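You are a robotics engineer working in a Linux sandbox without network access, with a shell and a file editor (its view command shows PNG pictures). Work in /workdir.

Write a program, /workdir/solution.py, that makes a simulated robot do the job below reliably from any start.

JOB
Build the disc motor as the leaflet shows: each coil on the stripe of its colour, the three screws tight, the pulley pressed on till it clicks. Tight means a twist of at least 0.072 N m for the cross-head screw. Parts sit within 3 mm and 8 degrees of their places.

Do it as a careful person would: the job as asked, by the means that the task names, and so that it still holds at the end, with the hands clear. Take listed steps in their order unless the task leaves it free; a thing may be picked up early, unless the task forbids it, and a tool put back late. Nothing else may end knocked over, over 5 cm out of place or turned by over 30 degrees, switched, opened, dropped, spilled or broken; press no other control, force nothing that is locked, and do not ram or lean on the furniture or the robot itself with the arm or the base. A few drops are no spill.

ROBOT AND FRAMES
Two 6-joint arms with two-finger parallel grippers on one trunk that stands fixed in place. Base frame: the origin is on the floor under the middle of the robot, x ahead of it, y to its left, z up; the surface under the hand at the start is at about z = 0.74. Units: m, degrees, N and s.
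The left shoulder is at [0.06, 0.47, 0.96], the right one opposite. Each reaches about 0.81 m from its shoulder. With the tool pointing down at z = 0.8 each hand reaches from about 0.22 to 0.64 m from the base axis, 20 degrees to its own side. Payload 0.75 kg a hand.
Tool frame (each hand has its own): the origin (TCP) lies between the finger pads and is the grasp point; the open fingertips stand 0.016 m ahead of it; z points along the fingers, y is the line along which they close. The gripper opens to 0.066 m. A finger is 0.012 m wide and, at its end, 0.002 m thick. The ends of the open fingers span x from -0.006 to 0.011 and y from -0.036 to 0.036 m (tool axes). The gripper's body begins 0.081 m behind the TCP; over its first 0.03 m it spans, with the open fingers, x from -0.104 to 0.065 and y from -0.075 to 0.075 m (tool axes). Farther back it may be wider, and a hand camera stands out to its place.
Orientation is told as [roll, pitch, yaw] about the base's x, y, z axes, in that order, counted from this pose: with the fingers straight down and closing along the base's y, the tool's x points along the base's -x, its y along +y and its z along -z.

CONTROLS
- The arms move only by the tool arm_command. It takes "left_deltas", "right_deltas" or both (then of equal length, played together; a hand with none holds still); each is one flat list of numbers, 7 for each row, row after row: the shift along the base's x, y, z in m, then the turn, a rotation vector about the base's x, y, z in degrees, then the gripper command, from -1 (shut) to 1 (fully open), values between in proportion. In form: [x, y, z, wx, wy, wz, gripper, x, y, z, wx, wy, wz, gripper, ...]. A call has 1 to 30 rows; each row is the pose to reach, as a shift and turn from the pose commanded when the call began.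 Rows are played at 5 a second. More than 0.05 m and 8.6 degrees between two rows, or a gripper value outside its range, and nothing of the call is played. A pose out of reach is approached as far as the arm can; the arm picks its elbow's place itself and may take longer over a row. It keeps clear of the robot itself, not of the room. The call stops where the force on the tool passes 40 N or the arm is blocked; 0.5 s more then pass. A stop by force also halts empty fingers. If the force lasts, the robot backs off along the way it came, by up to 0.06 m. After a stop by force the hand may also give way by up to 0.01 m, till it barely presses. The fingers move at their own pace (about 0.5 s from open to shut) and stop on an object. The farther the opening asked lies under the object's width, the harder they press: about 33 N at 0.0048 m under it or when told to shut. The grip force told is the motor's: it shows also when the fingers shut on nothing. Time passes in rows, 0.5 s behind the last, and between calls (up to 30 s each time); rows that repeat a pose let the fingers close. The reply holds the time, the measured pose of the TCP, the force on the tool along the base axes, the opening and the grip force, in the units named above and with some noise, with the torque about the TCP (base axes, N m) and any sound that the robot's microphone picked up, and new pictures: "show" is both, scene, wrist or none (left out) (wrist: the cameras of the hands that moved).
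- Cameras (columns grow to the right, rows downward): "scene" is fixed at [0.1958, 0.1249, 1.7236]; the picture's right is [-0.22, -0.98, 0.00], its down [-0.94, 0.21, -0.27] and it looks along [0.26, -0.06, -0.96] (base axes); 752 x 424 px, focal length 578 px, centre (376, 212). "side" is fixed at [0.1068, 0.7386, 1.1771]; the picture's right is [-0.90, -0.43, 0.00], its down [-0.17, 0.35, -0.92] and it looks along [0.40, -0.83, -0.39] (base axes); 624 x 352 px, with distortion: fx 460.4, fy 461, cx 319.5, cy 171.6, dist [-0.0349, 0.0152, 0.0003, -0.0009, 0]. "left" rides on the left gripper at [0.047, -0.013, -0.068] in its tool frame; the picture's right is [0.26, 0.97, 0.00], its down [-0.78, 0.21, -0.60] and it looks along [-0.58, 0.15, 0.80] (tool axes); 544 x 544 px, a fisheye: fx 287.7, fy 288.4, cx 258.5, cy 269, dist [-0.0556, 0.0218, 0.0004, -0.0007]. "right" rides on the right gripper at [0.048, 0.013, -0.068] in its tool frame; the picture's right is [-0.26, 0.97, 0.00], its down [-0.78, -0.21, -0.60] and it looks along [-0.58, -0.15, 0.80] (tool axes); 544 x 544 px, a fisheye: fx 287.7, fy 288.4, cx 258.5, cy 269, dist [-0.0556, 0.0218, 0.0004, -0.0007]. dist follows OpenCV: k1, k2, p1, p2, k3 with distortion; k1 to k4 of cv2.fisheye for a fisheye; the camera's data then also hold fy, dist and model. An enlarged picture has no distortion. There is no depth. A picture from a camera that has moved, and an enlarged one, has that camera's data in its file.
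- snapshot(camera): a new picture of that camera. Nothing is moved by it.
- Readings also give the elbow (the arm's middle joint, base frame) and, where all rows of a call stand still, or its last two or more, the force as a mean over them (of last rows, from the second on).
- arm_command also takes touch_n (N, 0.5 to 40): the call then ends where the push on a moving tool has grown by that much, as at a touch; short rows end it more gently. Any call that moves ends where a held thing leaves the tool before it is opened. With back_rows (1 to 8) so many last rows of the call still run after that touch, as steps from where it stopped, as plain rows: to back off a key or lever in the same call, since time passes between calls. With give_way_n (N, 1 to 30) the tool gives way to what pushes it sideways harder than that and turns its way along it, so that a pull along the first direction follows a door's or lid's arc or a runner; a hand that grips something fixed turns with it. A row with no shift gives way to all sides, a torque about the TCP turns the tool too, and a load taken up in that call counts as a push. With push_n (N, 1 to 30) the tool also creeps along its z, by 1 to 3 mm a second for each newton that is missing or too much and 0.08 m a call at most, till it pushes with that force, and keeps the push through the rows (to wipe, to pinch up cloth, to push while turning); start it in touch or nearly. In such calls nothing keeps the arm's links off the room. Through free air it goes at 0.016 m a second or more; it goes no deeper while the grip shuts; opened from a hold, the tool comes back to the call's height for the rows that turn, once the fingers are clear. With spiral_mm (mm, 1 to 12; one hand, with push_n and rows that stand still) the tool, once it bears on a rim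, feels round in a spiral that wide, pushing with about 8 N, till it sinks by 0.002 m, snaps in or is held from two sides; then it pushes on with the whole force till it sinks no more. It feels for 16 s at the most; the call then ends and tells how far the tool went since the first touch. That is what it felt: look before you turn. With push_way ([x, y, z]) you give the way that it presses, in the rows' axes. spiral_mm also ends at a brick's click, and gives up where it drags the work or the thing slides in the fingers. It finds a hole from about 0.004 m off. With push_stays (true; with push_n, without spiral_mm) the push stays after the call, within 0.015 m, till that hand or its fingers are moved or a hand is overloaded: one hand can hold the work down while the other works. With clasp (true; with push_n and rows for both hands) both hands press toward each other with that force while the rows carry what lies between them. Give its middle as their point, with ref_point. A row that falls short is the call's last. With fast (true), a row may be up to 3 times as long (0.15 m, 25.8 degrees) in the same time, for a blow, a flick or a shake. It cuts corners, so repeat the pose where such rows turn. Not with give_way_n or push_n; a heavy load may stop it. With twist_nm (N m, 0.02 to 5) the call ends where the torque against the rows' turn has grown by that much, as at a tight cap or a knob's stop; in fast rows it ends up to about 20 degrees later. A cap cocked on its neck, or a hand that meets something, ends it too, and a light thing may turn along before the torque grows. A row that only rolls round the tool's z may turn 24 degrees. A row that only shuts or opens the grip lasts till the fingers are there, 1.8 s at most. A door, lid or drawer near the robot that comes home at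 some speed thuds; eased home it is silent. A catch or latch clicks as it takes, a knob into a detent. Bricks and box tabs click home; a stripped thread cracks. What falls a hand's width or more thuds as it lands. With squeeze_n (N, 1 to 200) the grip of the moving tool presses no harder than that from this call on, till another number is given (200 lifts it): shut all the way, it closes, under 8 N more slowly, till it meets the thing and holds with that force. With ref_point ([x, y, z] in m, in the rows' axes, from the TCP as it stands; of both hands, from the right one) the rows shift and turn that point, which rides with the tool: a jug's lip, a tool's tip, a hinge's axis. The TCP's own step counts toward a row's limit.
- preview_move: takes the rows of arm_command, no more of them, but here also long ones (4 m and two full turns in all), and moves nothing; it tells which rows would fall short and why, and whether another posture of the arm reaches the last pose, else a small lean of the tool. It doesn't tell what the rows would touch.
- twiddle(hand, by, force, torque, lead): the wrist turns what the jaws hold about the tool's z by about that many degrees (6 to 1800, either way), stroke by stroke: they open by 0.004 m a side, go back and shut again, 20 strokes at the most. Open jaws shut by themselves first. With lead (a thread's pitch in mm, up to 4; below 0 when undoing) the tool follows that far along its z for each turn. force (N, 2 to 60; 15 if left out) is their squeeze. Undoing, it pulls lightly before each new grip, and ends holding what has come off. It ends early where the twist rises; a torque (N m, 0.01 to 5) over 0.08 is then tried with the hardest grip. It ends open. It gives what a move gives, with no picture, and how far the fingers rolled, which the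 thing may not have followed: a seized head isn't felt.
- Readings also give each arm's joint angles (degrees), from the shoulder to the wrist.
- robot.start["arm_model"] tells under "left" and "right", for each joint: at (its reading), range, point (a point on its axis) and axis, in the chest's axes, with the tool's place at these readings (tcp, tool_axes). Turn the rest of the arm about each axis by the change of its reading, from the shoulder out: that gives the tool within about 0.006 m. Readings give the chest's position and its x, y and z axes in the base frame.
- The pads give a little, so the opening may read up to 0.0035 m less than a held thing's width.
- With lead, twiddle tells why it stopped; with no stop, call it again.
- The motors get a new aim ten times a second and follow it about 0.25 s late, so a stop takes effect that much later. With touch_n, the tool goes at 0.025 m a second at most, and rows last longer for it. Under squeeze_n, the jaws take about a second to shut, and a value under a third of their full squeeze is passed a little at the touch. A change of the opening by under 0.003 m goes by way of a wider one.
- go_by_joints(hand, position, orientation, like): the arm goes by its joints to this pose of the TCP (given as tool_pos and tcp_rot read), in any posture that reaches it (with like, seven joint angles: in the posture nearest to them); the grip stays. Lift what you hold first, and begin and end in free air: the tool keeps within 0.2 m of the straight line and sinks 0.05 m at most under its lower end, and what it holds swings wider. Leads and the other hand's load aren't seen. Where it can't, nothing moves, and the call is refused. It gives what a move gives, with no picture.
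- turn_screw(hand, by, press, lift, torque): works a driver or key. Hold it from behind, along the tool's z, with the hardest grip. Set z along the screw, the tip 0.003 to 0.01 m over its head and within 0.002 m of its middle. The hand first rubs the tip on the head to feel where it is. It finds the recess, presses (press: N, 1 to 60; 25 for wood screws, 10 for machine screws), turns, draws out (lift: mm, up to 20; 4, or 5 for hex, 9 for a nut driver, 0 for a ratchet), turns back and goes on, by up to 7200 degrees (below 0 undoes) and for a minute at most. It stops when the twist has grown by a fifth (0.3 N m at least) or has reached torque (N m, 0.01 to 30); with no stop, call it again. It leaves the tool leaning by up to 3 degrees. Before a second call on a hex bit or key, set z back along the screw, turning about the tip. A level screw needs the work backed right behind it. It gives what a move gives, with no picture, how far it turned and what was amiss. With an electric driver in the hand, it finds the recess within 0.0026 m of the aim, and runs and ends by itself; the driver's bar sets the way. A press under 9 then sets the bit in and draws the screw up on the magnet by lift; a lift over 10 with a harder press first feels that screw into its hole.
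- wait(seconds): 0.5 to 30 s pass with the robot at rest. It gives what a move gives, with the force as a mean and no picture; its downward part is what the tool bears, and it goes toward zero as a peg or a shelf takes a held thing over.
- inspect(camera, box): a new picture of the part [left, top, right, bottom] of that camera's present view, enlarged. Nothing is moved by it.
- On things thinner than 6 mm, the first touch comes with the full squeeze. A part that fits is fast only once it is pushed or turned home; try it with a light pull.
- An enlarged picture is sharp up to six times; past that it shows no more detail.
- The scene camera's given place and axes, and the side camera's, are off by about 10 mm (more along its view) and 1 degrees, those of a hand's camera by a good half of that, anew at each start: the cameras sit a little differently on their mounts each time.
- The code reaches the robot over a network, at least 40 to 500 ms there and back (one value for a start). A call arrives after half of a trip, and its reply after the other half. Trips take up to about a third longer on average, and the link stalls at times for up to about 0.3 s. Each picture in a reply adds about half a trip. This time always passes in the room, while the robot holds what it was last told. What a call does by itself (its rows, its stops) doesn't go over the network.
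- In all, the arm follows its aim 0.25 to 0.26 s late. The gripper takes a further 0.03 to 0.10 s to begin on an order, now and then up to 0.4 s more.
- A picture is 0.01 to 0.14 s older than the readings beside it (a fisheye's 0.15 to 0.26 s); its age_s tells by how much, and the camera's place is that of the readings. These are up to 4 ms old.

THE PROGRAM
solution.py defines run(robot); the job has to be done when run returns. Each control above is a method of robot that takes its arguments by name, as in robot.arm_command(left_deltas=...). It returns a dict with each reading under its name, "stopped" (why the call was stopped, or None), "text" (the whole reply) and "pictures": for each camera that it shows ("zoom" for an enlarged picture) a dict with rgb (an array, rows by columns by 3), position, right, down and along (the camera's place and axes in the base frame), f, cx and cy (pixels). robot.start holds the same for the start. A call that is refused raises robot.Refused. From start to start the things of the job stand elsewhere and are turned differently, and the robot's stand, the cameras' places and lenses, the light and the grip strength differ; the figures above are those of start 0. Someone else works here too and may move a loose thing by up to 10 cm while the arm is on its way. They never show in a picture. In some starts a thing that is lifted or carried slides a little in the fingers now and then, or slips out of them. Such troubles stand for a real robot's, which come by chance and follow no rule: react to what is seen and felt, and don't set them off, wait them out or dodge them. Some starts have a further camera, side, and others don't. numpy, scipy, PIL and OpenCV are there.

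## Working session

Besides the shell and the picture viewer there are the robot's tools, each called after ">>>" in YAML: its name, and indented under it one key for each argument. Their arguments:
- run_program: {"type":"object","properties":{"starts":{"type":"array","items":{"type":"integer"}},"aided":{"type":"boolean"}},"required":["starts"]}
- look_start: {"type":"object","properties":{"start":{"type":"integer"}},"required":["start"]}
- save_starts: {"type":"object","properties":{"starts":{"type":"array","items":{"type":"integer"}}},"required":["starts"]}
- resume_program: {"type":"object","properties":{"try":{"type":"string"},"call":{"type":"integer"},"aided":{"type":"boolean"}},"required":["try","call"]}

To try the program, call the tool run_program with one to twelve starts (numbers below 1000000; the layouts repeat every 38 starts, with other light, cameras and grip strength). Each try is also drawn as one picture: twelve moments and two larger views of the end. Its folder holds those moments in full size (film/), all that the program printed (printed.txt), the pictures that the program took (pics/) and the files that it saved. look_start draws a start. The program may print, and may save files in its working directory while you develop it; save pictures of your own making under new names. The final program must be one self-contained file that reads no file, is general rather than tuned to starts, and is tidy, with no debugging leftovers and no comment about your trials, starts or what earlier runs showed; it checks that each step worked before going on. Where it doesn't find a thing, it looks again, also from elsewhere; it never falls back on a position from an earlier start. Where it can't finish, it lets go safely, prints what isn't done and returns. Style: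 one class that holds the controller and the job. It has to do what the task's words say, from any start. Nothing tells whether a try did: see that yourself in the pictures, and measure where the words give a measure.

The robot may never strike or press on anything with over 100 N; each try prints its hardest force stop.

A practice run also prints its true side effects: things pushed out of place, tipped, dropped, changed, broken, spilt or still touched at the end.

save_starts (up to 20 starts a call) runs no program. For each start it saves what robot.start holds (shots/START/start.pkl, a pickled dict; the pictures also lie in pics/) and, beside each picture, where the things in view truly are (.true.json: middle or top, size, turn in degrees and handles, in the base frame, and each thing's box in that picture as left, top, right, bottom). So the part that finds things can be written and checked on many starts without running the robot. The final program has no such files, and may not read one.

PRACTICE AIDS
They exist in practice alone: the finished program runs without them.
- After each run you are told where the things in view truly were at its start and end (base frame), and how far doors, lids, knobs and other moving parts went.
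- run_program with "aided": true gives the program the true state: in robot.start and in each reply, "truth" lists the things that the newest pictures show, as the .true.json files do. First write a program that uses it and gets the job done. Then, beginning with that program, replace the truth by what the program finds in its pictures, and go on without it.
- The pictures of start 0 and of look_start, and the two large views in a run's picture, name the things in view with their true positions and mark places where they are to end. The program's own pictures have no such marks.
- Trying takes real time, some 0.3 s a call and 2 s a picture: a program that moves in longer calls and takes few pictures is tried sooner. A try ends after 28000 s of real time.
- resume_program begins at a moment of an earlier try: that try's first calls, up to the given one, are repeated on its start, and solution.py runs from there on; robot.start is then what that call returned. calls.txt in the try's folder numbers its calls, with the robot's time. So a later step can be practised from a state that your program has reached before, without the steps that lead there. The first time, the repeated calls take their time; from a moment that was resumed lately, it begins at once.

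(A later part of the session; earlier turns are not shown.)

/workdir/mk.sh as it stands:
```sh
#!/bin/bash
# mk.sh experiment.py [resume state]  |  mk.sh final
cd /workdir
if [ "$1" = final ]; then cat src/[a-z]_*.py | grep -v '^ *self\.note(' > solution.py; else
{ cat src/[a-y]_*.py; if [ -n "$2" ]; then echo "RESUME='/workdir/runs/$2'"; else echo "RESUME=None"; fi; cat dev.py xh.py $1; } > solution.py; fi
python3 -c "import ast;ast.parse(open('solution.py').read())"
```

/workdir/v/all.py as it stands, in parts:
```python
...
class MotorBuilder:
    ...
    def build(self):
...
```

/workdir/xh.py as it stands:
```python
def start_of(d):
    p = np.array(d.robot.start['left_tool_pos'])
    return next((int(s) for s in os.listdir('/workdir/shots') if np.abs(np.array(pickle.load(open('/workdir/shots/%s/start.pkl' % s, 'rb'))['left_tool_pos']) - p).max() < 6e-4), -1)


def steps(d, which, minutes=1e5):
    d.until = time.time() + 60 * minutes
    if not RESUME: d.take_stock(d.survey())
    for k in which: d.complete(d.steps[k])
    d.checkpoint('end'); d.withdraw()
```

```bash
cd /workdir && cat > x15.py <<'EOF'
def experiment(d):
    d.until = time.time() + 60 * 105
    d.build()
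EOF
rm -f STOP; ./mk.sh x15.py && cp -r src old/src_run035 && STEPS='[5]' timeout 500 python3 v/mock.py 034_start27 413 2>&1 | tail -3
```

```text
step 5 robot 510 calls 292 pics 58 cpu 21
```

>>> run_program:
  starts: [38,39,40,43,47,48,64,66,67,68,69,70]
  aided: false

```text
start 38: the program ran to its end; ended at 2119 s after 1156 calls; force stops 0; side effects: none; picture: runs/035_start38/film.png
truly, at the start (base frame, m): red coil middle [0.55, 0.313, 0.749], turned 163.0 degrees; yellow coil middle [0.492, 0.144, 0.758], turned -88.0 degrees; blue coil middle [0.392, -0.222, 0.758], turned -176.0 degrees; red coil middle [0.6, 0.034, 0.755], turned -7.0 degrees; yellow coil middle [0.599, -0.107, 0.755], turned 131.0 degrees; blue coil middle [0.311, 0.073, 0.758], turned 60.0 degrees; ball bearing middle [0.415, 0.045, 0.761], turned -90.0 degrees; ball bearing middle [0.355, 0.045, 0.761], turned -90.0 degrees; black magnet rotor middle [0.376, 0.202, 0.791], turned 127.0 degrees; brass spacer sleeve middle [0.506, 0.229, 0.749], turned -176.0 degrees; three-armed end plate middle [0.521, -0.26, 0.768], turned -90.0 degrees; cross-head screw middle [0.416, -0.325, 0.759], turned 27.0 degrees; cross-head screw middle [0.32, -0.211, 0.759], turned 21.0 degrees; cross-head screw middle [0.292, -0.244, 0.75], turned 2.0 degrees; orange pulley middle [0.507, 0.046, 0.757], turned -35.0 degrees; motor kit board middle [0.45, -0.07, 0.766], turned -90.0 degrees
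truly, at the end (base frame, m): red coil middle [0.498, -0.02, 0.77], turned 178.0 degrees; yellow coil middle [0.465, -0.038, 0.77], turned -122.0 degrees; blue coil middle [0.463, -0.076, 0.77], turned -62.0 degrees; red coil middle [0.496, -0.096, 0.77], turned -2.0 degrees; yellow coil middle [0.529, -0.078, 0.77], turned 58.0 degrees; blue coil middle [0.531, -0.04, 0.77], turned -62.0 degrees; ball bearing middle [0.497, -0.058, 0.817], turned -77.0 degrees; ball bearing middle [0.497, -0.058, 0.76], turned -125.0 degrees; black magnet rotor middle [0.497, -0.058, 0.798], turned -137.0 degrees; brass spacer sleeve middle [0.497, -0.059, 0.805], turned 71.0 degrees; three-armed end plate middle [0.513, -0.059, 0.814], turned -92.0 degrees; cross-head screw middle [0.467, -0.002, 0.809], turned -76.0 degrees; cross-head screw middle [0.463, -0.112, 0.809], turned -33.0 degrees; cross-head screw middle [0.561, -0.06, 0.809], turned 52.0 degrees; orange pulley middle [0.497, -0.058, 0.832], turned -16.0 degrees; stubby screwdriver middle [0.378, -0.293, 0.797], turned -86.0 degrees
Setback: the bearing slipped out of the fingers
Setback: the right arm was stopped on its way: stopped in row 1 (right hand): the held thing left the tool; the commanded pose is now the measured one
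The motor is built.
real 4655 cpu 294 robot 2119 calls 1156

start 39: the program ran to its end; ended at 2119 s after 986 calls; force stops 0; side effects: none; picture: runs/035_start39/film.png
truly, at the start (base frame, m): red coil middle [0.598, -0.107, 0.755], turned -47.0 degrees; yellow coil middle [0.529, 0.207, 0.749], turned -85.0 degrees; blue coil middle [0.6, 0.012, 0.755], turned 17.0 degrees; red coil middle [0.513, 0.103, 0.758], turned -94.0 degrees; yellow coil middle [0.614, 0.093, 0.753], turned 93.0 degrees; blue coil middle [0.358, 0.001, 0.758], turned -94.0 degrees; ball bearing middle [0.415, -0.055, 0.761], turned -90.0 degrees; ball bearing middle [0.355, -0.055, 0.761], turned -90.0 degrees; black magnet rotor middle [0.421, 0.1, 0.791], turned -180.0 degrees; brass spacer sleeve middle [0.428, -0.303, 0.755], turned 77.0 degrees; three-armed end plate middle [0.521, -0.36, 0.768], turned -90.0 degrees; cross-head screw middle [0.575, -0.214, 0.759], turned 25.0 degrees; cross-head screw middle [0.316, -0.308, 0.759], turned 175.0 degrees; cross-head screw middle [0.397, -0.02, 0.759], turned -72.0 degrees; orange pulley middle [0.292, -0.031, 0.748], turned -89.0 degrees; stubby screwdriver middle [0.365, -0.409, 0.797], turned -84.0 degrees
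truly, at the end (base frame, m): red coil middle [0.481, -0.131, 0.77], turned -1.0 degrees; yellow coil middle [0.514, -0.188, 0.77], turned -120.0 degrees; blue coil middle [0.514, -0.15, 0.77], turned 120.0 degrees; red coil middle [0.481, -0.207, 0.77], turned 180.0 degrees; yellow coil middle [0.449, -0.15, 0.77], turned -120.0 degrees; blue coil middle [0.448, -0.188, 0.77], turned -60.0 degrees; ball bearing middle [0.481, -0.169, 0.817], turned 20.0 degrees; ball bearing middle [0.481, -0.169, 0.76], turned -155.0 degrees; black magnet rotor middle [0.481, -0.169, 0.798], turned 173.0 degrees; brass spacer sleeve middle [0.482, -0.169, 0.805], turned 53.0 degrees; three-armed end plate middle [0.497, -0.169, 0.814], turned -91.0 degrees; cross-head screw middle [0.545, -0.169, 0.809], turned -42.0 degrees; cross-head screw middle [0.449, -0.224, 0.809], turned 100.0 degrees; cross-head screw middle [0.449, -0.113, 0.809], turned -99.0 degrees; orange pulley middle [0.481, -0.169, 0.832], turned -45.0 degrees; stubby screwdriver middle [0.366, -0.408, 0.797], turned -84.0 degrees
Setback: the fingers missed the blue coil
The motor is built.
real 3657 cpu 316 robot 2119 calls 986

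start 40: the program ran to its end; ended at 1459 s after 877 calls; force stops 0; side effects: none; picture: runs/035_start40/film.png
truly, at the start (base frame, m): red coil middle [0.319, -0.139, 0.758], turned 167.0 degrees; yellow coil middle [0.578, 0.149, 0.749], turned 134.0 degrees; blue coil middle [0.443, 0.209, 0.749], turned 100.0 degrees; red coil middle [0.498, 0.129, 0.749], turned 86.0 degrees; yellow coil middle [0.62, 0.067, 0.749], turned 90.0 degrees; blue coil middle [0.589, -0.091, 0.758], turned 136.0 degrees; ball bearing middle [0.415, -0.055, 0.761], turned -90.0 degrees; ball bearing middle [0.355, -0.055, 0.761], turned -90.0 degrees; black magnet rotor middle [0.342, 0.058, 0.791], turned -104.0 degrees; brass spacer sleeve middle [0.281, -0.324, 0.746], turned 57.0 degrees; three-armed end plate middle [0.521, -0.36, 0.768], turned -90.0 degrees; cross-head screw middle [0.494, -0.073, 0.759], turned -48.0 degrees; cross-head screw middle [0.319, -0.323, 0.759], turned -70.0 degrees; cross-head screw middle [0.348, -0.093, 0.759], turned -43.0 degrees; orange pulley middle [0.302, -0.255, 0.754], turned 36.0 degrees; stubby screwdriver middle [0.365, -0.409, 0.797], turned -84.0 degrees
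truly, at the end (base frame, m): red coil middle [0.478, -0.214, 0.77], turned 179.0 degrees; yellow coil middle [0.511, -0.195, 0.77], turned 59.0 degrees; blue coil middle [0.445, -0.194, 0.77], turned -61.0 degrees; red coil middle [0.479, -0.138, 0.77], turned 179.0 degrees; yellow coil middle [0.446, -0.156, 0.77], turned 59.0 degrees; blue coil middle [0.512, -0.157, 0.77], turned 119.0 degrees; ball bearing middle [0.478, -0.176, 0.817], turned -150.0 degrees; ball bearing middle [0.478, -0.176, 0.76], turned -155.0 degrees; black magnet rotor middle [0.479, -0.176, 0.798], turned -130.0 degrees; brass spacer sleeve middle [0.478, -0.176, 0.805], turned -1.0 degrees; three-armed end plate middle [0.495, -0.176, 0.814], turned -91.0 degrees; cross-head screw middle [0.543, -0.177, 0.809], turned -22.0 degrees; cross-head screw middle [0.447, -0.12, 0.809], turned -58.0 degrees; cross-head screw middle [0.446, -0.231, 0.809], turned -88.0 degrees; orange pulley middle [0.479, -0.176, 0.832], turned -31.0 degrees; stubby screwdriver middle [0.363, -0.414, 0.797], turned -86.0 degrees
The motor is built.
real 3037 cpu 175 robot 1459 calls 877

start 43: the program ran to its end; ended at 2547 s after 1061 calls; force stops 39, the hardest at 40 N; side effects: none; picture: runs/035_start43/film.png
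truly, at the start (base frame, m): red coil middle [0.558, 0.163, 0.758], turned -104.0 degrees; yellow coil middle [0.652, -0.135, 0.754], turned -104.0 degrees; blue coil middle [0.44, -0.236, 0.758], turned 81.0 degrees; red coil middle [0.648, 0.168, 0.755], turned 74.0 degrees; yellow coil middle [0.649, -0.078, 0.755], turned -57.0 degrees; blue coil middle [0.39, 0.084, 0.758], turned 138.0 degrees; ball bearing middle [0.465, -0.005, 0.761], turned -90.0 degrees; ball bearing middle [0.405, -0.005, 0.761], turned -90.0 degrees; black magnet rotor middle [0.437, 0.186, 0.782], turned -105.0 degrees; brass spacer sleeve middle [0.536, 0.046, 0.755], turned 97.0 degrees; three-armed end plate middle [0.571, -0.31, 0.768], turned -90.0 degrees; cross-head screw middle [0.462, -0.272, 0.759], turned 157.0 degrees; cross-head screw middle [0.341, -0.296, 0.75], turned -14.0 degrees; cross-head screw middle [0.468, -0.305, 0.759], turned -147.0 degrees; orange pulley middle [0.351, -0.072, 0.754], turned -175.0 degrees; stubby screwdriver middle [0.415, -0.359, 0.797], turned -84.0 degrees
truly, at the end (base frame, m): red coil middle [0.536, -0.157, 0.77], turned 180.0 degrees; yellow coil middle [0.503, -0.1, 0.77], turned 61.0 degrees; blue coil middle [0.503, -0.138, 0.77], turned 120.0 degrees; red coil middle [0.536, -0.081, 0.77], turned 180.0 degrees; yellow coil middle [0.569, -0.138, 0.77], turned 60.0 degrees; blue coil middle [0.569, -0.1, 0.77], turned 120.0 degrees; ball bearing middle [0.536, -0.119, 0.817], turned -85.0 degrees; ball bearing middle [0.536, -0.119, 0.76], turned -141.0 degrees; black magnet rotor middle [0.536, -0.119, 0.798], turned 130.0 degrees; brass spacer sleeve middle [0.536, -0.119, 0.805], turned 90.0 degrees; three-armed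 end plate middle [0.552, -0.119, 0.814], turned -90.0 degrees; cross-head screw middle [0.504, -0.175, 0.809], turned 165.0 degrees; cross-head screw middle [0.6, -0.119, 0.809], turned 91.0 degrees; cross-head screw middle [0.504, -0.064, 0.809], turned -91.0 degrees; orange pulley middle [0.536, -0.119, 0.832], turned 77.0 degrees; stubby screwdriver middle [0.421, -0.358, 0.797], turned -82.0 degrees
Setback: the fingers missed the yellow coil
Setback: the fingers missed the yellow coil
Setback: no grip is found for the yellow coil
Setback: no grip is found for the yellow coil
The motor is built.
real 5108 cpu 714 robot 2547 calls 1061

start 47: the program ran to its end; ended at 2130 s after 953 calls; force stops 0; side effects: none; picture: runs/035_start47/film.png
truly, at the start (base frame, m): red coil middle [0.531, 0.204, 0.758], turned 58.0 degrees; yellow coil middle [0.559, 0.151, 0.758], turned -51.0 degrees; blue coil middle [0.652, 0.293, 0.749], turned 95.0 degrees; red coil middle [0.3, 0.146, 0.754], turned 99.0 degrees; yellow coil middle [0.563, 0.295, 0.758], turned 107.0 degrees; blue coil middle [0.301, 0.048, 0.755], turned 0.0 degrees; ball bearing middle [0.415, 0.145, 0.761], turned -90.0 degrees; ball bearing middle [0.355, 0.145, 0.761], turned -90.0 degrees; black magnet rotor middle [0.378, 0.267, 0.791], turned -46.0 degrees; brass spacer sleeve middle [0.325, -0.155, 0.755], turned 174.0 degrees; three-armed end plate middle [0.521, -0.16, 0.768], turned -90.0 degrees; cross-head screw middle [0.438, -0.211, 0.759], turned 103.0 degrees; cross-head screw middle [0.311, 0.001, 0.759], turned -62.0 degrees; cross-head screw middle [0.446, -0.25, 0.759], turned 52.0 degrees; orange pulley middle [0.425, -0.1, 0.757], turned -13.0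 degrees; stubby screwdriver middle [0.365, -0.208, 0.797], turned -84.0 degrees
truly, at the end (base frame, m): red coil middle [0.474, 0.066, 0.77], turned -1.0 degrees; yellow coil middle [0.506, 0.008, 0.77], turned -121.0 degrees; blue coil middle [0.506, 0.046, 0.77], turned 119.0 degrees; red coil middle [0.472, -0.01, 0.77], turned 179.0 degrees; yellow coil middle [0.441, 0.047, 0.77], turned 59.0 degrees; blue coil middle [0.44, 0.009, 0.77], turned 119.0 degrees; ball bearing middle [0.473, 0.027, 0.76], turned -91.0 degrees; ball bearing middle [0.473, 0.027, 0.817], turned -120.0 degrees; black magnet rotor middle [0.473, 0.027, 0.798], turned -109.0 degrees; brass spacer sleeve middle [0.473, 0.027, 0.805], turned -89.0 degrees; three-armed end plate middle [0.489, 0.027, 0.814], turned -91.0 degrees; cross-head screw middle [0.537, 0.027, 0.809], turned -173.0 degrees; cross-head screw middle [0.442, 0.083, 0.809], turned -80.0 degrees; cross-head screw middle [0.44, -0.027, 0.809], turned -18.0 degrees; orange pulley middle [0.473, 0.027, 0.832], turned 30.0 degrees; stubby screwdriver middle [0.358, -0.21, 0.797], turned -87.0 degrees
The motor is built.
real 4314 cpu 193 robot 2130 calls 953

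start 48: the program ran to its end; ended at 1100 s after 504 calls; force stops 6, the hardest at 41 N; side effects: none; picture: runs/035_start48/film.png
truly, at the start (base frame, m): red coil middle [0.426, 0.137, 0.749], turned -88.0 degrees; yellow coil middle [0.563, -0.012, 0.758], turned 104.0 degrees; blue coil middle [0.32, -0.269, 0.758], turned -3.0 degrees; red coil middle [0.605, -0.109, 0.753], turned -91.0 degrees; yellow coil middle [0.314, -0.147, 0.758], turned -84.0 degrees; blue coil middle [0.34, 0.132, 0.749], turned -145.0 degrees; ball bearing middle [0.415, -0.055, 0.761], turned -90.0 degrees; ball bearing middle [0.355, -0.055, 0.761], turned -90.0 degrees; black magnet rotor middle [0.51, 0.163, 0.782], turned -11.0 degrees; brass spacer sleeve middle [0.409, 0.014, 0.755], turned -19.0 degrees; three-armed end plate middle [0.521, -0.36, 0.768], turned -90.0 degrees; cross-head screw middle [0.376, -0.351, 0.759], turned 9.0 degrees; cross-head screw middle [0.314, -0.181, 0.759], turned -148.0 degrees; cross-head screw middle [0.318, -0.402, 0.759], turned -54.0 degrees; orange pulley middle [0.336, 0.05, 0.757], turned -75.0 degrees; motor base middle [0.471, -0.17, 0.78], turned -90.0 degrees
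truly, at the end (base frame, m): red coil middle [0.482, -0.207, 0.77], turned 180.0 degrees; yellow coil middle [0.514, -0.188, 0.77], turned -117.0 degrees; blue coil middle [0.448, -0.188, 0.77], turned 120.0 degrees; red coil middle [0.481, -0.13, 0.77], turned 0.0 degrees; yellow coil middle [0.449, -0.15, 0.77], turned -120.0 degrees; blue coil middle [0.515, -0.15, 0.77], turned 121.0 degrees; ball bearing middle [0.417, -0.054, 0.761], turned -90.0 degrees; ball bearing middle [0.482, -0.169, 0.76], turned -119.0 degrees; black magnet rotor middle [0.464, 0.159, 0.782], turned -16.0 degrees; brass spacer sleeve middle [0.411, 0.015, 0.755], turned -19.0 degrees; three-armed end plate middle [0.522, -0.359, 0.768], turned -90.0 degrees; cross-head screw middle [0.377, -0.35, 0.759], turned 9.0 degrees; cross-head screw middle [0.315, -0.18, 0.759], turned -148.0 degrees; cross-head screw middle [0.319, -0.401, 0.759], turned -54.0 degrees; orange pulley middle [0.338, 0.051, 0.757], turned -75.0 degrees; stubby screwdriver middle [0.366, -0.407, 0.797], turned -87.0 degrees
Setback: the motor's base can't be made out
Setback: the rotor sits badly in the fingers
Setback: the right arm doesn't get where it should
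Giving up: too many setbacks
Not done: the rotor, the sleeve, the plate, the screw at 0 degrees, the screw at 120 degrees, the screw at 240 degrees, the upper bearing, the pulley
real 1888 cpu 218 robot 1100 calls 504

start 64: the program ran to its end; ended at 1801 s after 955 calls; force stops 0; side effects: none; picture: runs/035_start64/film.png
truly, at the start (base frame, m): red coil middle [0.324, -0.053, 0.758], turned 117.0 degrees; yellow coil middle [0.642, 0.175, 0.749], turned 49.0 degrees; blue coil middle [0.317, -0.124, 0.758], turned 172.0 degrees; red coil middle [0.572, 0.119, 0.758], turned -149.0 degrees; yellow coil middle [0.588, 0.249, 0.749], turned 98.0 degrees; blue coil middle [0.471, 0.067, 0.758], turned -13.0 degrees; ball bearing middle [0.415, 0.045, 0.761], turned -90.0 degrees; ball bearing middle [0.355, 0.045, 0.761], turned -90.0 degrees; black magnet rotor middle [0.36, 0.14, 0.791], turned -15.0 degrees; brass spacer sleeve middle [0.406, -0.236, 0.755], turned -108.0 degrees; three-armed end plate middle [0.521, -0.26, 0.768], turned -90.0 degrees; cross-head screw middle [0.438, -0.221, 0.759], turned 13.0 degrees; cross-head screw middle [0.479, -0.165, 0.759], turned 62.0 degrees; orange pulley middle [0.297, 0.043, 0.753], turned -90.0 degrees; stubby screwdriver middle [0.365, -0.309, 0.797], turned -84.0 degrees; motor kit board middle [0.45, -0.07, 0.766], turned -90.0 degrees
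truly, at the end (base frame, m): red coil middle [0.469, -0.117, 0.77], turned -2.0 degrees; yellow coil middle [0.502, -0.099, 0.77], turned 59.0 degrees; blue coil middle [0.436, -0.098, 0.77], turned -61.0 degrees; red coil middle [0.471, -0.041, 0.77], turned 179.0 degrees; yellow coil middle [0.437, -0.06, 0.77], turned 59.0 degrees; blue coil middle [0.503, -0.061, 0.77], turned -61.0 degrees; ball bearing middle [0.47, -0.079, 0.817], turned -47.0 degrees; ball bearing middle [0.47, -0.079, 0.76], turned -104.0 degrees; black magnet rotor middle [0.47, -0.079, 0.798], turned -16.0 degrees; brass spacer sleeve middle [0.47, -0.079, 0.805], turned -7.0 degrees; three-armed end plate middle [0.486, -0.08, 0.814], turned -91.0 degrees; cross-head screw middle [0.534, -0.081, 0.809], turned -71.0 degrees; cross-head screw middle [0.436, -0.134, 0.809], turned -34.0 degrees; cross-head screw middle [0.439, -0.023, 0.809], turned -12.0 degrees; orange pulley middle [0.47, -0.079, 0.832], turned 156.0 degrees; stubby screwdriver middle [0.352, -0.316, 0.797], turned -83.0 degrees
The motor is built.
real 3721 cpu 214 robot 1801 calls 955

start 66: the program ran to its end; ended at 1700 s after 943 calls; force stops 0; side effects: none; picture: runs/035_start66/film.png
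truly, at the start (base frame, m): red coil middle [0.367, 0.241, 0.749], turned 152.0 degrees; yellow coil middle [0.603, 0.17, 0.749], turned 99.0 degrees; blue coil middle [0.6, 0.043, 0.755], turned 58.0 degrees; red coil middle [0.488, 0.242, 0.749], turned 30.0 degrees; yellow coil middle [0.485, 0.297, 0.749], turned -7.0 degrees; blue coil middle [0.406, -0.187, 0.758], turned -103.0 degrees; ball bearing middle [0.415, 0.045, 0.761], turned -90.0 degrees; ball bearing middle [0.355, 0.045, 0.761], turned -90.0 degrees; black magnet rotor middle [0.329, 0.154, 0.791], turned -91.0 degrees; brass spacer sleeve middle [0.3, -0.242, 0.749], turned 87.0 degrees; three-armed end plate middle [0.521, -0.26, 0.768], turned -90.0 degrees; cross-head screw middle [0.293, -0.033, 0.75], turned -144.0 degrees; cross-head screw middle [0.54, 0.023, 0.759], turned -84.0 degrees; cross-head screw middle [0.423, -0.289, 0.759], turned 5.0 degrees; orange pulley middle [0.301, 0.003, 0.754], turned -86.0 degrees; motor kit board middle [0.45, -0.07, 0.766], turned -90.0 degrees
truly, at the end (base frame, m): yellow coil middle [0.511, -0.092, 0.77], turned 59.0 degrees; blue coil middle [0.512, -0.053, 0.77], turned 119.0 degrees; red coil middle [0.478, -0.11, 0.77], turned 179.0 degrees; yellow coil middle [0.446, -0.052, 0.77], turned -121.0 degrees; blue coil middle [0.445, -0.09, 0.77], turned -61.0 degrees; ball bearing middle [0.478, -0.072, 0.817], turned -91.0 degrees; ball bearing middle [0.478, -0.072, 0.76], turned -107.0 degrees; black magnet rotor middle [0.478, -0.072, 0.798], turned -126.0 degrees; brass spacer sleeve middle [0.479, -0.072, 0.805], turned -66.0 degrees; three-armed end plate middle [0.495, -0.072, 0.814], turned -91.0 degrees; cross-head screw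 middle [0.446, -0.127, 0.809], turned 180.0 degrees; cross-head screw middle [0.542, -0.073, 0.809], turned -31.0 degrees; cross-head screw middle [0.447, -0.016, 0.809], turned -153.0 degrees; orange pulley middle [0.478, -0.072, 0.832], turned 180.0 degrees; stubby screwdriver middle [0.364, -0.309, 0.797], turned -81.0 degrees
Setback: the motor's base can't be made out
The motor is built.
real 3548 cpu 267 robot 1700 calls 943

start 67: the program ran to its end; ended at 1315 s after 616 calls; force stops 0; side effects: none; picture: runs/035_start67/film.png
truly, at the start (base frame, m): red coil middle [0.575, -0.024, 0.758], turned 165.0 degrees; yellow coil middle [0.608, 0.137, 0.752], turned 166.0 degrees; blue coil middle [0.515, 0.141, 0.749], turned 164.0 degrees; red coil middle [0.351, -0.11, 0.755], turned 152.0 degrees; yellow coil middle [0.461, 0.138, 0.749], turned 82.0 degrees; blue coil middle [0.402, 0.149, 0.749], turned 163.0 degrees; ball bearing middle [0.465, -0.055, 0.761], turned -90.0 degrees; ball bearing middle [0.405, -0.055, 0.761], turned -90.0 degrees; black magnet rotor middle [0.44, 0.045, 0.798], turned -90.0 degrees; brass spacer sleeve middle [0.4, -0.12, 0.755], turned -90.0 degrees; three-armed end plate middle [0.571, -0.36, 0.768], turned -90.0 degrees; cross-head screw middle [0.63, -0.211, 0.759], turned -138.0 degrees; cross-head screw middle [0.486, -0.274, 0.759], turned -120.0 degrees; cross-head screw middle [0.343, -0.267, 0.75], turned -162.0 degrees; orange pulley middle [0.353, -0.205, 0.754], turned -77.0 degrees; stubby screwdriver middle [0.415, -0.409, 0.797], turned -84.0 degrees
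truly, at the end (base frame, m): red coil middle [0.531, -0.132, 0.77], turned -180.0 degrees; yellow coil middle [0.497, -0.151, 0.77], turned 60.0 degrees; blue coil middle [0.497, -0.189, 0.77], turned -60.0 degrees; red coil middle [0.53, -0.208, 0.77], turned 1.0 degrees; yellow coil middle [0.563, -0.189, 0.77], turned -120.0 degrees; blue coil middle [0.563, -0.151, 0.77], turned -60.0 degrees; ball bearing middle [0.465, -0.055, 0.761], turned -90.0 degrees; ball bearing middle [0.531, -0.17, 0.76], turned -94.0 degrees; black magnet rotor middle [0.531, -0.17, 0.798], turned -126.0 degrees; brass spacer sleeve middle [0.531, -0.17, 0.805], turned -83.0 degrees; three-armed end plate middle [0.551, -0.171, 0.817], turned -90.0 degrees; cross-head screw middle [0.63, -0.211, 0.759], turned -138.0 degrees; cross-head screw middle [0.486, -0.274, 0.759], turned -120.0 degrees; cross-head screw middle [0.343, -0.267, 0.75], turned -162.0 degrees; orange pulley middle [0.352, -0.205, 0.754], turned -77.0 degrees; stubby screwdriver middle [0.415, -0.409, 0.797], turned -84.0 degrees
Setback: the yellow coil slipped out of the fingers
Setback: no grip is found for the plate
Setback: a plate is nowhere to be seen
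Giving up: too many setbacks
Not done: the plate, the screw at 0 degrees, the screw at 120 degrees, the screw at 240 degrees, the upper bearing, the pulley
real 2063 cpu 260 robot 1315 calls 616

start 68: the program ran to its end; ended at 1946 s after 1016 calls; force stops 0; side effects: none; picture: runs/035_start68/film.png
truly, at the start (base frame, m): red coil middle [0.577, 0.261, 0.758], turned -113.0 degrees; yellow coil middle [0.375, 0.291, 0.749], turned -34.0 degrees; blue coil middle [0.524, 0.094, 0.758], turned -146.0 degrees; red coil middle [0.587, 0.182, 0.758], turned 1.0 degrees; yellow coil middle [0.46, 0.287, 0.749], turned -64.0 degrees; blue coil middle [0.6, 0.072, 0.755], turned 170.0 degrees; ball bearing middle [0.415, 0.095, 0.761], turned -90.0 degrees; ball bearing middle [0.355, 0.095, 0.761], turned -90.0 degrees; black magnet rotor middle [0.39, 0.195, 0.798], turned -90.0 degrees; brass spacer sleeve middle [0.476, 0.218, 0.755], turned 93.0 degrees; three-armed end plate middle [0.521, -0.21, 0.768], turned -90.0 degrees; cross-head screw middle [0.293, -0.114, 0.75], turned 2.0 degrees; cross-head screw middle [0.295, 0.155, 0.75], turned -101.0 degrees; cross-head screw middle [0.42, -0.127, 0.759], turned 97.0 degrees; orange pulley middle [0.374, -0.193, 0.757], turned -167.0 degrees; motor kit board middle [0.45, -0.02, 0.766], turned -90.0 degrees
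truly, at the end (base frame, m): red coil middle [0.486, 0.01, 0.77], turned 179.0 degrees; yellow coil middle [0.518, -0.047, 0.77], turned 59.0 degrees; blue coil middle [0.452, -0.046, 0.77], turned 119.0 degrees; red coil middle [0.485, -0.066, 0.77], turned 179.0 degrees; yellow coil middle [0.453, -0.008, 0.77], turned -121.0 degrees; blue coil middle [0.519, -0.009, 0.77], turned 119.0 degrees; ball bearing middle [0.486, -0.028, 0.817], turned -19.0 degrees; ball bearing middle [0.485, -0.028, 0.76], turned -91.0 degrees; black magnet rotor middle [0.485, -0.028, 0.798], turned -50.0 degrees; brass spacer sleeve middle [0.486, -0.028, 0.805], turned 173.0 degrees; three-armed end plate middle [0.502, -0.029, 0.814], turned -91.0 degrees; cross-head screw middle [0.453, -0.083, 0.809], turned -7.0 degrees; cross-head screw middle [0.455, 0.028, 0.809], turned -113.0 degrees; cross-head screw middle [0.55, -0.029, 0.809], turned 119.0 degrees; orange pulley middle [0.485, -0.028, 0.832], turned -74.0 degrees; stubby screwdriver middle [0.37, -0.265, 0.797], turned -84.0 degrees
The motor is built.
real 4250 cpu 208 robot 1946 calls 1016

start 69: the program ran to its end; ended at 2252 s after 1183 calls; force stops 0; side effects: none; picture: runs/035_start69/film.png
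truly, at the start (base frame, m): red coil middle [0.302, 0.235, 0.755], turned -50.0 degrees; yellow coil middle [0.424, 0.35, 0.749], turned 177.0 degrees; blue coil middle [0.615, 0.077, 0.753], turned -86.0 degrees; red coil middle [0.581, 0.163, 0.758], turned 78.0 degrees; yellow coil middle [0.614, 0.271, 0.753], turned 14.0 degrees; blue coil middle [0.494, 0.323, 0.755], turned 93.0 degrees; ball bearing middle [0.415, 0.145, 0.761], turned -90.0 degrees; ball bearing middle [0.355, 0.145, 0.761], turned -90.0 degrees; black magnet rotor middle [0.39, 0.245, 0.798], turned -90.0 degrees; brass spacer sleeve middle [0.295, 0.083, 0.746], turned -77.0 degrees; three-armed end plate middle [0.521, -0.16, 0.768], turned -90.0 degrees; cross-head screw middle [0.387, -0.087, 0.759], turned -118.0 degrees; cross-head screw middle [0.52, -0.245, 0.759], turned 71.0 degrees; cross-head screw middle [0.576, -0.054, 0.759], turned 26.0 degrees; orange pulley middle [0.293, 0.129, 0.748], turned -93.0 degrees; stubby screwdriver middle [0.365, -0.209, 0.797], turned -83.0 degrees
truly, at the end (base frame, m): red coil middle [0.48, 0.064, 0.77], turned 179.0 degrees; yellow coil middle [0.447, 0.045, 0.77], turned 60.0 degrees; blue coil middle [0.513, 0.045, 0.77], turned 119.0 degrees; red coil middle [0.479, -0.012, 0.77], turned -1.0 degrees; yellow coil middle [0.512, 0.007, 0.77], turned 59.0 degrees; blue coil middle [0.447, 0.007, 0.77], turned -61.0 degrees; ball bearing middle [0.48, 0.026, 0.76], turned -92.0 degrees; ball bearing middle [0.48, 0.026, 0.817], turned -26.0 degrees; black magnet rotor middle [0.48, 0.026, 0.798], turned -70.0 degrees; brass spacer sleeve middle [0.48, 0.026, 0.805], turned -117.0 degrees; three-armed end plate middle [0.496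, 0.025, 0.814], turned -91.0 degrees; cross-head screw middle [0.448, 0.081, 0.809], turned 16.0 degrees; cross-head screw middle [0.447, -0.029, 0.809], turned 37.0 degrees; cross-head screw middle [0.544, 0.025, 0.809], turned -28.0 degrees; orange pulley middle [0.48, 0.026, 0.832], turned -149.0 degrees; stubby screwdriver middle [0.365, -0.211, 0.797], turned -85.0 degrees
The motor is built.
real 4308 cpu 265 robot 2252 calls 1183

start 70: the program ran to its end; ended at 1804 s after 950 calls; force stops 26, the hardest at 40 N; side effects: none; picture: runs/035_start70/film.png
truly, at the start (base frame, m): red coil middle [0.64, 0.249, 0.749], turned 16.0 degrees; yellow coil middle [0.558, 0.035, 0.758], turned 150.0 degrees; blue coil middle [0.422, -0.181, 0.758], turned -73.0 degrees; red coil middle [0.435, 0.236, 0.749], turned -61.0 degrees; yellow coil middle [0.54, 0.253, 0.749], turned 62.0 degrees; blue coil middle [0.473, 0.14, 0.758], turned 128.0 degrees; ball bearing middle [0.415, 0.045, 0.761], turned -90.0 degrees; ball bearing middle [0.355, 0.045, 0.761], turned -90.0 degrees; black magnet rotor middle [0.39, 0.145, 0.798], turned -90.0 degrees; brass spacer sleeve middle [0.291, -0.213, 0.746], turned 133.0 degrees; three-armed end plate middle [0.521, -0.26, 0.768], turned -90.0 degrees; cross-head screw middle [0.292, 0.141, 0.75], turned -25.0 degrees; cross-head screw middle [0.403, -0.283, 0.759], turned 75.0 degrees; orange pulley middle [0.292, -0.083, 0.748], turned -180.0 degrees; stubby screwdriver middle [0.365, -0.309, 0.797], turned -84.0 degrees; motor kit board middle [0.45, -0.07, 0.766], turned -90.0 degrees
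truly, at the end (base frame, m): red coil middle [0.478, -0.032, 0.77], turned -1.0 degrees; yellow coil middle [0.51, -0.089, 0.77], turned -121.0 degrees; blue coil middle [0.445, -0.089, 0.77], turned -61.0 degrees; red coil middle [0.477, -0.108, 0.77], turned 179.0 degrees; yellow coil middle [0.445, -0.051, 0.77], turned -121.0 degrees; blue coil middle [0.511, -0.051, 0.77], turned -61.0 degrees; ball bearing middle [0.478, -0.07, 0.817], turned -78.0 degrees; ball bearing middle [0.478, -0.07, 0.76], turned -108.0 degrees; black magnet rotor middle [0.477, -0.07, 0.798], turned -138.0 degrees; brass spacer sleeve middle [0.478, -0.07, 0.805], turned -139.0 degrees; three-armed end plate middle [0.494, -0.07, 0.814], turned -91.0 degrees; cross-head screw middle [0.446, -0.014, 0.809], turned 71.0 degrees; cross-head screw middle [0.542, -0.071, 0.809], turned -100.0 degrees; cross-head screw middle [0.445, -0.125, 0.809], turned 110.0 degrees; orange pulley middle [0.477, -0.07, 0.832], turned -157.0 degrees; stubby screwdriver middle [0.363, -0.308, 0.797], turned -89.0 degrees
Setback: the screw at 0 degrees can't be made out
The motor is built.
real 3588 cpu 287 robot 1804 calls 950
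```

```bash
cd /workdir; awk '$1>=255' runs/035_start48/notes.txt | grep -v settle | cut -c1-210 | head -150
```

```text
255 t529    dip [ 0.52  0.62 -1.9 ] [-8.6 -5.9 -0.4]
256 t530    dip [ 0.62  0.87 -4.49] [-7.7 -4.5 -1. ]
257 t532    low [0.62 0.49 7.5 ] [-7.7 -4.4 -1.9]
258 t533    low [0.51 0.52 5.54] [-11.   -7.   -0.1]
259 t534    low [0.73 0.44 3.44] [6.2 4.2 0.8]
260 t534  hold 0.64 340 [ 0.33  0.16 -0.35 -0.34  0.91  0.04]
260 t534  in 3.79 0.33 1.94
265 t541  slot 0.77 288 [0.43 0.06 0.8 ] 0.77 [0.43 0.07 0.82] [ 1.12 -1.53 -0.12]
265 t541 CHECKPOINT 
265 t541 PLAN red coil right 7.4 [125.  60.   4.] tilt 21 w 27.9 [ 29. -15.  38.  21.  46. 163.] [-18. -24.  58.  19.  79.  35.] [  35. -380.    2.]
268 t557 examine 2 red coil right 0.06 154 [1.15 2.77 1.6 ] [0.27 0.02 0.96]
268 t557 examine 0.8 red coil right 0.2 151 [8.42 4.69 3.82] [0.42 0.04 0.91]
268 t557 examine 6.5 red coil right 0.18 151 [ 5.17  3.63 -2.99] [0. 0. 1.]
268 t557 CHECKPOINT 
273 t576 found red coil [138.  62.  -0.] [-0.  0.  1.]
273 t576 CHECKPOINT 
273 t576 PLAN red coil right 4.95 [138.  62.  -0.] tilt 0 w 26 [  38.  -11.   30.  -19.   50. -134.] [ 31. -36.  75.  31.  40. 101.] the red coil at 90 degrees
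276 t588 examine 2 red coil right 0.12 143 [ 0.5  -2.52 -0.2 ] [-0. -0.  1.]
276 t588 examine 0.8 red coil right 0.85 105 [ 5.58 -4.06  4.85] [-0. -0.  1.]
281 t597  at grip [-0.98 10.11 10.47] [ 0.67 -0.24  0.13]
282 t599  gap 21.6 26 23.0
283 t600  gap 21.6 26
284 t600  hold 0.81 229 [ 0.18 -0.52  0.59  0.26 -0.83 -1.63]
287 t614  hold 0.78 235 [-0.18 -0.03  0.33  0.19 -0.    0.19]
288 t614  work 0.15 0.2 483 [ 2.43 -0.31  0.6   0.97 -0.47 -0.31]
288 t614  work 0.22 0.24 543 [ 3.13  7.48  0.16  1.99 -2.71 -0.28]
288 t614  work 0.56 0.58 629 [ 3.33 14.12  2.52 -0.07 -0.05  0.52]
295 t627  over [ 1.76 -0.7   2.83] [-0.69 -0.45  0.8 ]
296 t629    dip [ 1.11 -0.9  -0.04] [-4.5 -2.7  1.7]
297 t630    dip [ 1.57 -0.63 -0.31] [2.5 0.3 2. ]
299 t632  hold 0.76 233 [-0.09 -0.21 -0.31  0.54 -0.81  0.44]
300 t632  work 0.54 0.61 484 [-0.13 -0.65  2.3  -0.12 -0.18 -0.08]
300 t632  work 0.55 0.61 486 [-0.13 -0.65  2.29 -0.11 -0.18 -0.08]
306 t641  over [ 3.07 -0.18  3.68] [-2.65  0.06  0.62]
307 t642    dip [ 2.48 -1.24  0.16] [0.1 0.2 1.4]
308 t643    dip [ 2.58 -1.15  0.06] [-0.4 -1.6  3.8]
310 t645  hold 0.76 232 [-0.02 -0.06 -0.03 -0.05 -0.01  0.15]
311 t645  work 0.55 0.6 474 [ 0.12 -1.63  2.13 -0.19 -0.18 -0.13]
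311 t645  work 0.55 0.6 474 [ 0.12 -1.63  2.14 -0.2  -0.17 -0.13]
317 t655  over [1.91 0.76 5.54] [-0.44 -0.74  0.37]
318 t656    dip [ 0.97 -0.18  0.78] [-1.1 -1.2  2. ]
319 t658    dip [ 0.92 -0.19  0.79] [-3.3 -1.7  3. ]
321 t659  hold 0.75 233 [-0.01  0.03 -0.12  0.15 -0.14  0.04]
322 t659  work 0.54 0.6 479 [ 0.24 -0.15  2.55 -0.14 -0.18 -0.05]
322 t659  work 0.54 0.61 477 [ 0.24 -0.15  2.56 -0.14 -0.18 -0.05]
327 t667  over [1.45 0.17 2.45] [-1.38 -0.82  0.78]
328 t668    dip [ 1.27 -0.35  0.02] [-3.3 -1.6  1.9]
329 t670    dip [ 1.83 -0.27 -0.58] [1.8 0.4 3. ]
331 t671  hold 0.78 231 [ 0.22 -0.29 -0.55  1.8  -0.28  0.91]
332 t671  work 0.55 0.6 500 [ 0.64 -0.82  2.43 -0.15 -0.28 -0.11]
332 t671  work 0.55 0.6 500 [ 0.64 -0.82  2.43 -0.15 -0.28 -0.11]
335 t677  over [2.11 0.77 5.05] [ 0.07 -0.53 -0.09]
336 t678    dip [ 0.98 -0.16  0.54] [-2.3 -1.7  2.9]
337 t679    dip [ 1.33 -0.08  0.35] [-3.8 -2.4  2.9]
339 t681  hold 0.77 222 [ 0.15 -0.16 -0.33  0.66 -0.1   0.32]
340 t681  work 0.54 0.6 487 [ 1.13  0.28  2.6  -0.15 -0.21 -0.07]
340 t681  work 0.54 0.6 487 [ 1.13  0.28  2.59 -0.15 -0.23 -0.07]
342 t685  over [1.93 0.71 4.54] [-0.68  0.45 -0.29]
343 t686    dip [ 0.61 -0.12  0.01] [-3.1 -1.5  1.5]
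344 t688    dip [0.83 0.16 0.03] [-5.9 -3.4  2. ]
346 t689  hold 0.76 224 [-0.04 -0.07  0.06 -0.02 -0.4   0.02]
347 t689  work 0.56 0.61 488 [ 1.09 -0.19  2.53 -0.1  -0.13 -0.1 ]
349 t693  over [0.94 0.2  2.89] [-1.88  0.73 -0.36]
350 t694    dip [-1.01 -1.09 -3.95] [-0.2 -0.7 -1.2]
351 t695    low [-0.18  0.49 12.35] [-10.1  -6.4   1.8]
352 t697    low [ 0.08  0.6  10.78] [-8.7 -6.1  3. ]
353 t698    low [0.03 0.61 9.84] [-7.8 -5.8  4.4]
354 t700    low [0.21 1.11 8.9 ] [-5.8 -3.6  3.7]
355 t700  hold 0.81 218 [-0.14 -0.26 -0.99  1.5  -3.47  0.53]
355 t700  in 9.8 0.36 7.64
360 t706  slot 0.82 269 [0.8  0.11 0.16] 0.82 [0.86 0.12 0.19] [ 0.29 -0.85  2.25]
360 t706 CHECKPOINT 
360 t706 PLAN blue coil left 44.2 [-139.  299.    5.] tilt 180 w 23.8 [-33. -36.  81. -39.  65. -46.] [-42. -24.  59. -52.  68. 119.] [-145.  160.   14.]
363 t717 examine 2 blue coil left 0.16 142 [-1.5  -0.66 -0.05] [-0. -0. -1.]
363 t717 examine 0.8 blue coil left 0.81 110 [ -1.65 -11.67  -2.61] [0. 0. 1.]
363 t717 CHECKPOINT 
363 t717 PLAN blue coil right 4.7 [-141.  288.    9.] tilt 0 w 27.9 [ 63. -14.  34.  11.  46. -27.] [ 44. -33.  68. -30.  41.  74.] the blue coil at 30 degrees
366 t728 examine 2 blue coil right 0.13 153 [ 4.16  0.17 -0.9 ] [-0.  0.  1.]
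366 t728 examine 0.8 blue coil right 0.53 113 [ 1.63 11.55 -4.71] [-0. -0. -1.]
366 t728 examine 6.5 blue coil right 0.49 110 [ 1.61 11.43 -4.66] [-0.01 -0.   -1.  ]
366 t728 CHECKPOINT 
366 t728 PLAN blue coil left 44.21 [-139.  299.    5.] tilt 180 w 23.8 [-64. -39.  86.  39.  59.  52.] [-42. -24.  59. -52.  68. 119.] [-145.  160.   14.]
369 t744 examine 2 blue coil left 0.13 126 [-1.65 -1.94 -0.37] [-0. -0. -1.]
369 t744 examine 0.8 blue coil left 0.81 116 [ -1.62 -12.45  -3.09] [ 0. -0.  1.]
369 t744 CHECKPOINT 
369 t744 PLAN blue coil right 4.65 [-141.  287.    9.] tilt 0 w 27.9 [ 63. -14.  35.  11.  46. -28.] [ 44. -33.  68. -30.  41.  74.] the blue coil at 30 degrees
372 t757 examine 2 blue coil right 0.12 156 [ 3.79 -0.11  0.27] [ 0. -0.  1.]
372 t757 examine 0.8 blue coil right 0.67 115 [ 1.85 12.77 -4.23] [-0.  0.  1.]
372 t757 examine 6.5 blue coil right 0.62 115 [ 1.9  12.94 -4.33] [ 0.   -0.02  1.  ]
373 t761 STOP/SOUND arm_command stopped in row 7 (right hand): the force on the tool passed its limit at 40 N (the readings are from after the stop); the commanded pose is now the measured one []
378 t768  at grip [ 7.62  0.72 12.48] [ 1.36 -0.47 -0.02]
379 t769  gap 22.7 27.9 23.0
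380 t771  gap 22.7 27.9
381 t771  hold 0.65 365 [-1.24 -0.58  0.97 -1.93 -1.11 -1.9 ]
383 t778  hold 0.65 364 [ 0.2   0.1  -0.03 -0.2   0.14 -0.03]
384 t778  work 0.11 0.08 778 [-0.8  -1.35 -0.46 -0.36 -0.22 -0.28]
384 t778  work 0.19 0.14 665 [  6.79 -11.12  -7.05  -0.48  -4.02  -3.88]
384 t778  work 0.63 0.62 555 [  7.26 -16.43   0.93  -0.37  -0.45  -1.04]
388 t788  over [1.59 1.84 4.77] [ 0.77 -0.31 -0.36]
389 t789    dip [ 0.43 -0.29 -2.57] [-1.1 -1.2 -0.1]
390 t790    low [ 0.54 -0.02  9.99] [ 6.   5.3 -0.1]
391 t792    low [-0.41 -0.34  3.66] [-5.7 -5.2 -2.3]
392 t792  hold 0.66 365 [-0.12 -0.1   0.06  0.1  -0.15 -0.04]
392 t792  in 3.66 0.57 1.19
397 t798  slot 0.72 286 [0.74 0.3  2.11] 0.73 [0.81 0.38 2.19] [ 0.99 -0.23  0.85]
397 t798 CHECKPOINT 
397 t798 PLAN rotor left 25.93 [ 16. 334.  22.] tilt 0 w 7.6 [-34. -34.  56.  -1.  64.  -7.] [-48. -54.  92.   0.  48. -19.] [-145.  320.   22.]
400 t808 examine 2 rotor left 0.73 213 [-0.03  0.53  1.05] [-0.  0.  1.]
401 t811  at grip [-0.1   0.46 -0.82] [0.07 0.28 0.13]
402 t813  gap 6.7 7.6 23.2
403 t815  gap 6.7 7.6
404 t815  hold 0.45 400 [-0.45  0.07 -0.51  0.45 -0.24  3.35]
404 t815  hold 0.45 398 [-0.44  0.07 -0.54  0.46 -0.47  3.58]
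410 t827 CHECKPOINT 
410 t827 PLAN rotor right 3.87 [-145.  320.   22.] tilt 0 w 7.6 [ 65. -19.  35.   4.  42.  -9.] [ 27. -47.  86.  37.  34. -74.] the rotor
413 t837 examine 2 rotor right 0.31 213 [-0.08  1.08 -0.84] [0. 0. 1.]
413 t837 examine 0.8 rotor right 0.42 211 [3.57 8.53 0.56] [0. 0. 1.]
413 t837 examine 12 rotor right 0.52 218 [ 5.42 15.82 -5.74] [ 0.18 -0.04  0.98]
413 t837 CHECKPOINT 
413 t837 PLAN rotor right 5.53 [-140.  336.   22.] tilt 10 w 7.6 [ 64. -14.  28.   6.  43.   8.] [  23.  -33.   62.   36.   69. -110.] the rotor
415 t841 examine 2 rotor right 0.76 216 [ 0.43 -1.93  4.1 ] [-0.   -0.01  1.  ]
415 t841 CHECKPOINT 
415 t841 PLAN rotor right 4.68 [-139.  334.   26.] tilt 0 w 7.6 [ 65. -19.  37.   6.  35. -11.] [  23.  -33.   62.   36.   69. -110.] the rotor
417 t844 examine 2 rotor right 0.77 216 [1.01 0.7  0.9 ] [ 0.   -0.01  1.  ]
418 t847  at grip [-1.04 -0.81 -0.77] [-0.23 -0.09  0.18]
419 t848  gap 6.7 7.6 22.5
420 t850  gap 6.7 7.6
421 t850  hold 0.42 494 [-0.26 -0.47 -0.16 -0.91 -1.09 -0.61]
421 t850  hold 0.66 497 [-0.22 -0.45 -0.09 -4.21 -0.73 -5.27]
423 t860  hold 0.2 503 [ 2.52 -0.71 -2.38  1.08  5.07  0.01]
423 t860  hold 0.52 508 [ 4.04 -1.95 -3.32  1.88 10.35 -5.66]
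424 t860  work 0.08 0.06 357 [ 0.01 -0.28 -1.59 -0.61 -0.65  0.19]
424 t860  work 0.18 0.1 234 [-3.2   8.1  -8.2  -3.06  1.19  2.6 ]
424 t860  work 0.5 0.55 347 [-14.63  12.61   2.88   0.94  -0.05   1.34]
431 t874  over [1.6  4.85 5.88] [ 1.53 -1.52  1.41]
432 t875    dip [0.71 5.87 3.72] [-12.7  -5.4   6.9]
433 t877    dip [-0.42  6.56  1.3 ] [-5.2 -1.8  7.2]
435 t878  hold 0.14 490 [ 5.91  0.02 -6.67  1.12 12.38 -1.16]
435 t878  hold 0.25 376 [  7.49   1.72 -25.06  -3.77  35.19   1.07]
436 t878  work 0.3 0.06 373 [-1.72  2.36  1.78 -0.35  0.64  0.78]
436 t878  work 0.32 0.08 399 [-6.11  0.05  2.05 -0.61 -0.11 -0.54]
436 t878  work 0.32 0.09 384 [-7.15  0.51  1.6  -0.11 -0.05 -1.13]
436 t878  work 0.47 0.02 461 [  99.32 -104.55   -1.78   -0.53    0.03    0.19]
436 t878 SETBACK RuntimeError("the motor's base can't be made out") 
436 t878 CHECKPOINT 
442 t915 PLAN rotor right 4.86 [-116.  325.   22.] tilt 0 w 7.6 [ 65. -18.  35.   6.  37. -10.] [  25.  -34.   64.   36.   68. -111.] the rotor
444 t917 examine 2 rotor right 0.27 212 [ 1.41 -1.2  -0.38] [-0. -0.  1.]
444 t917 examine 0.8 rotor right 0.39 213 [-3.36 -8.86  0.35] [-0.  0.  1.]
444 t917 examine 12 rotor right 0.44 199 [ -4.75  -0.72 -10.54] [0.43 0.4  0.81]
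444 t917 CHECKPOINT 
```

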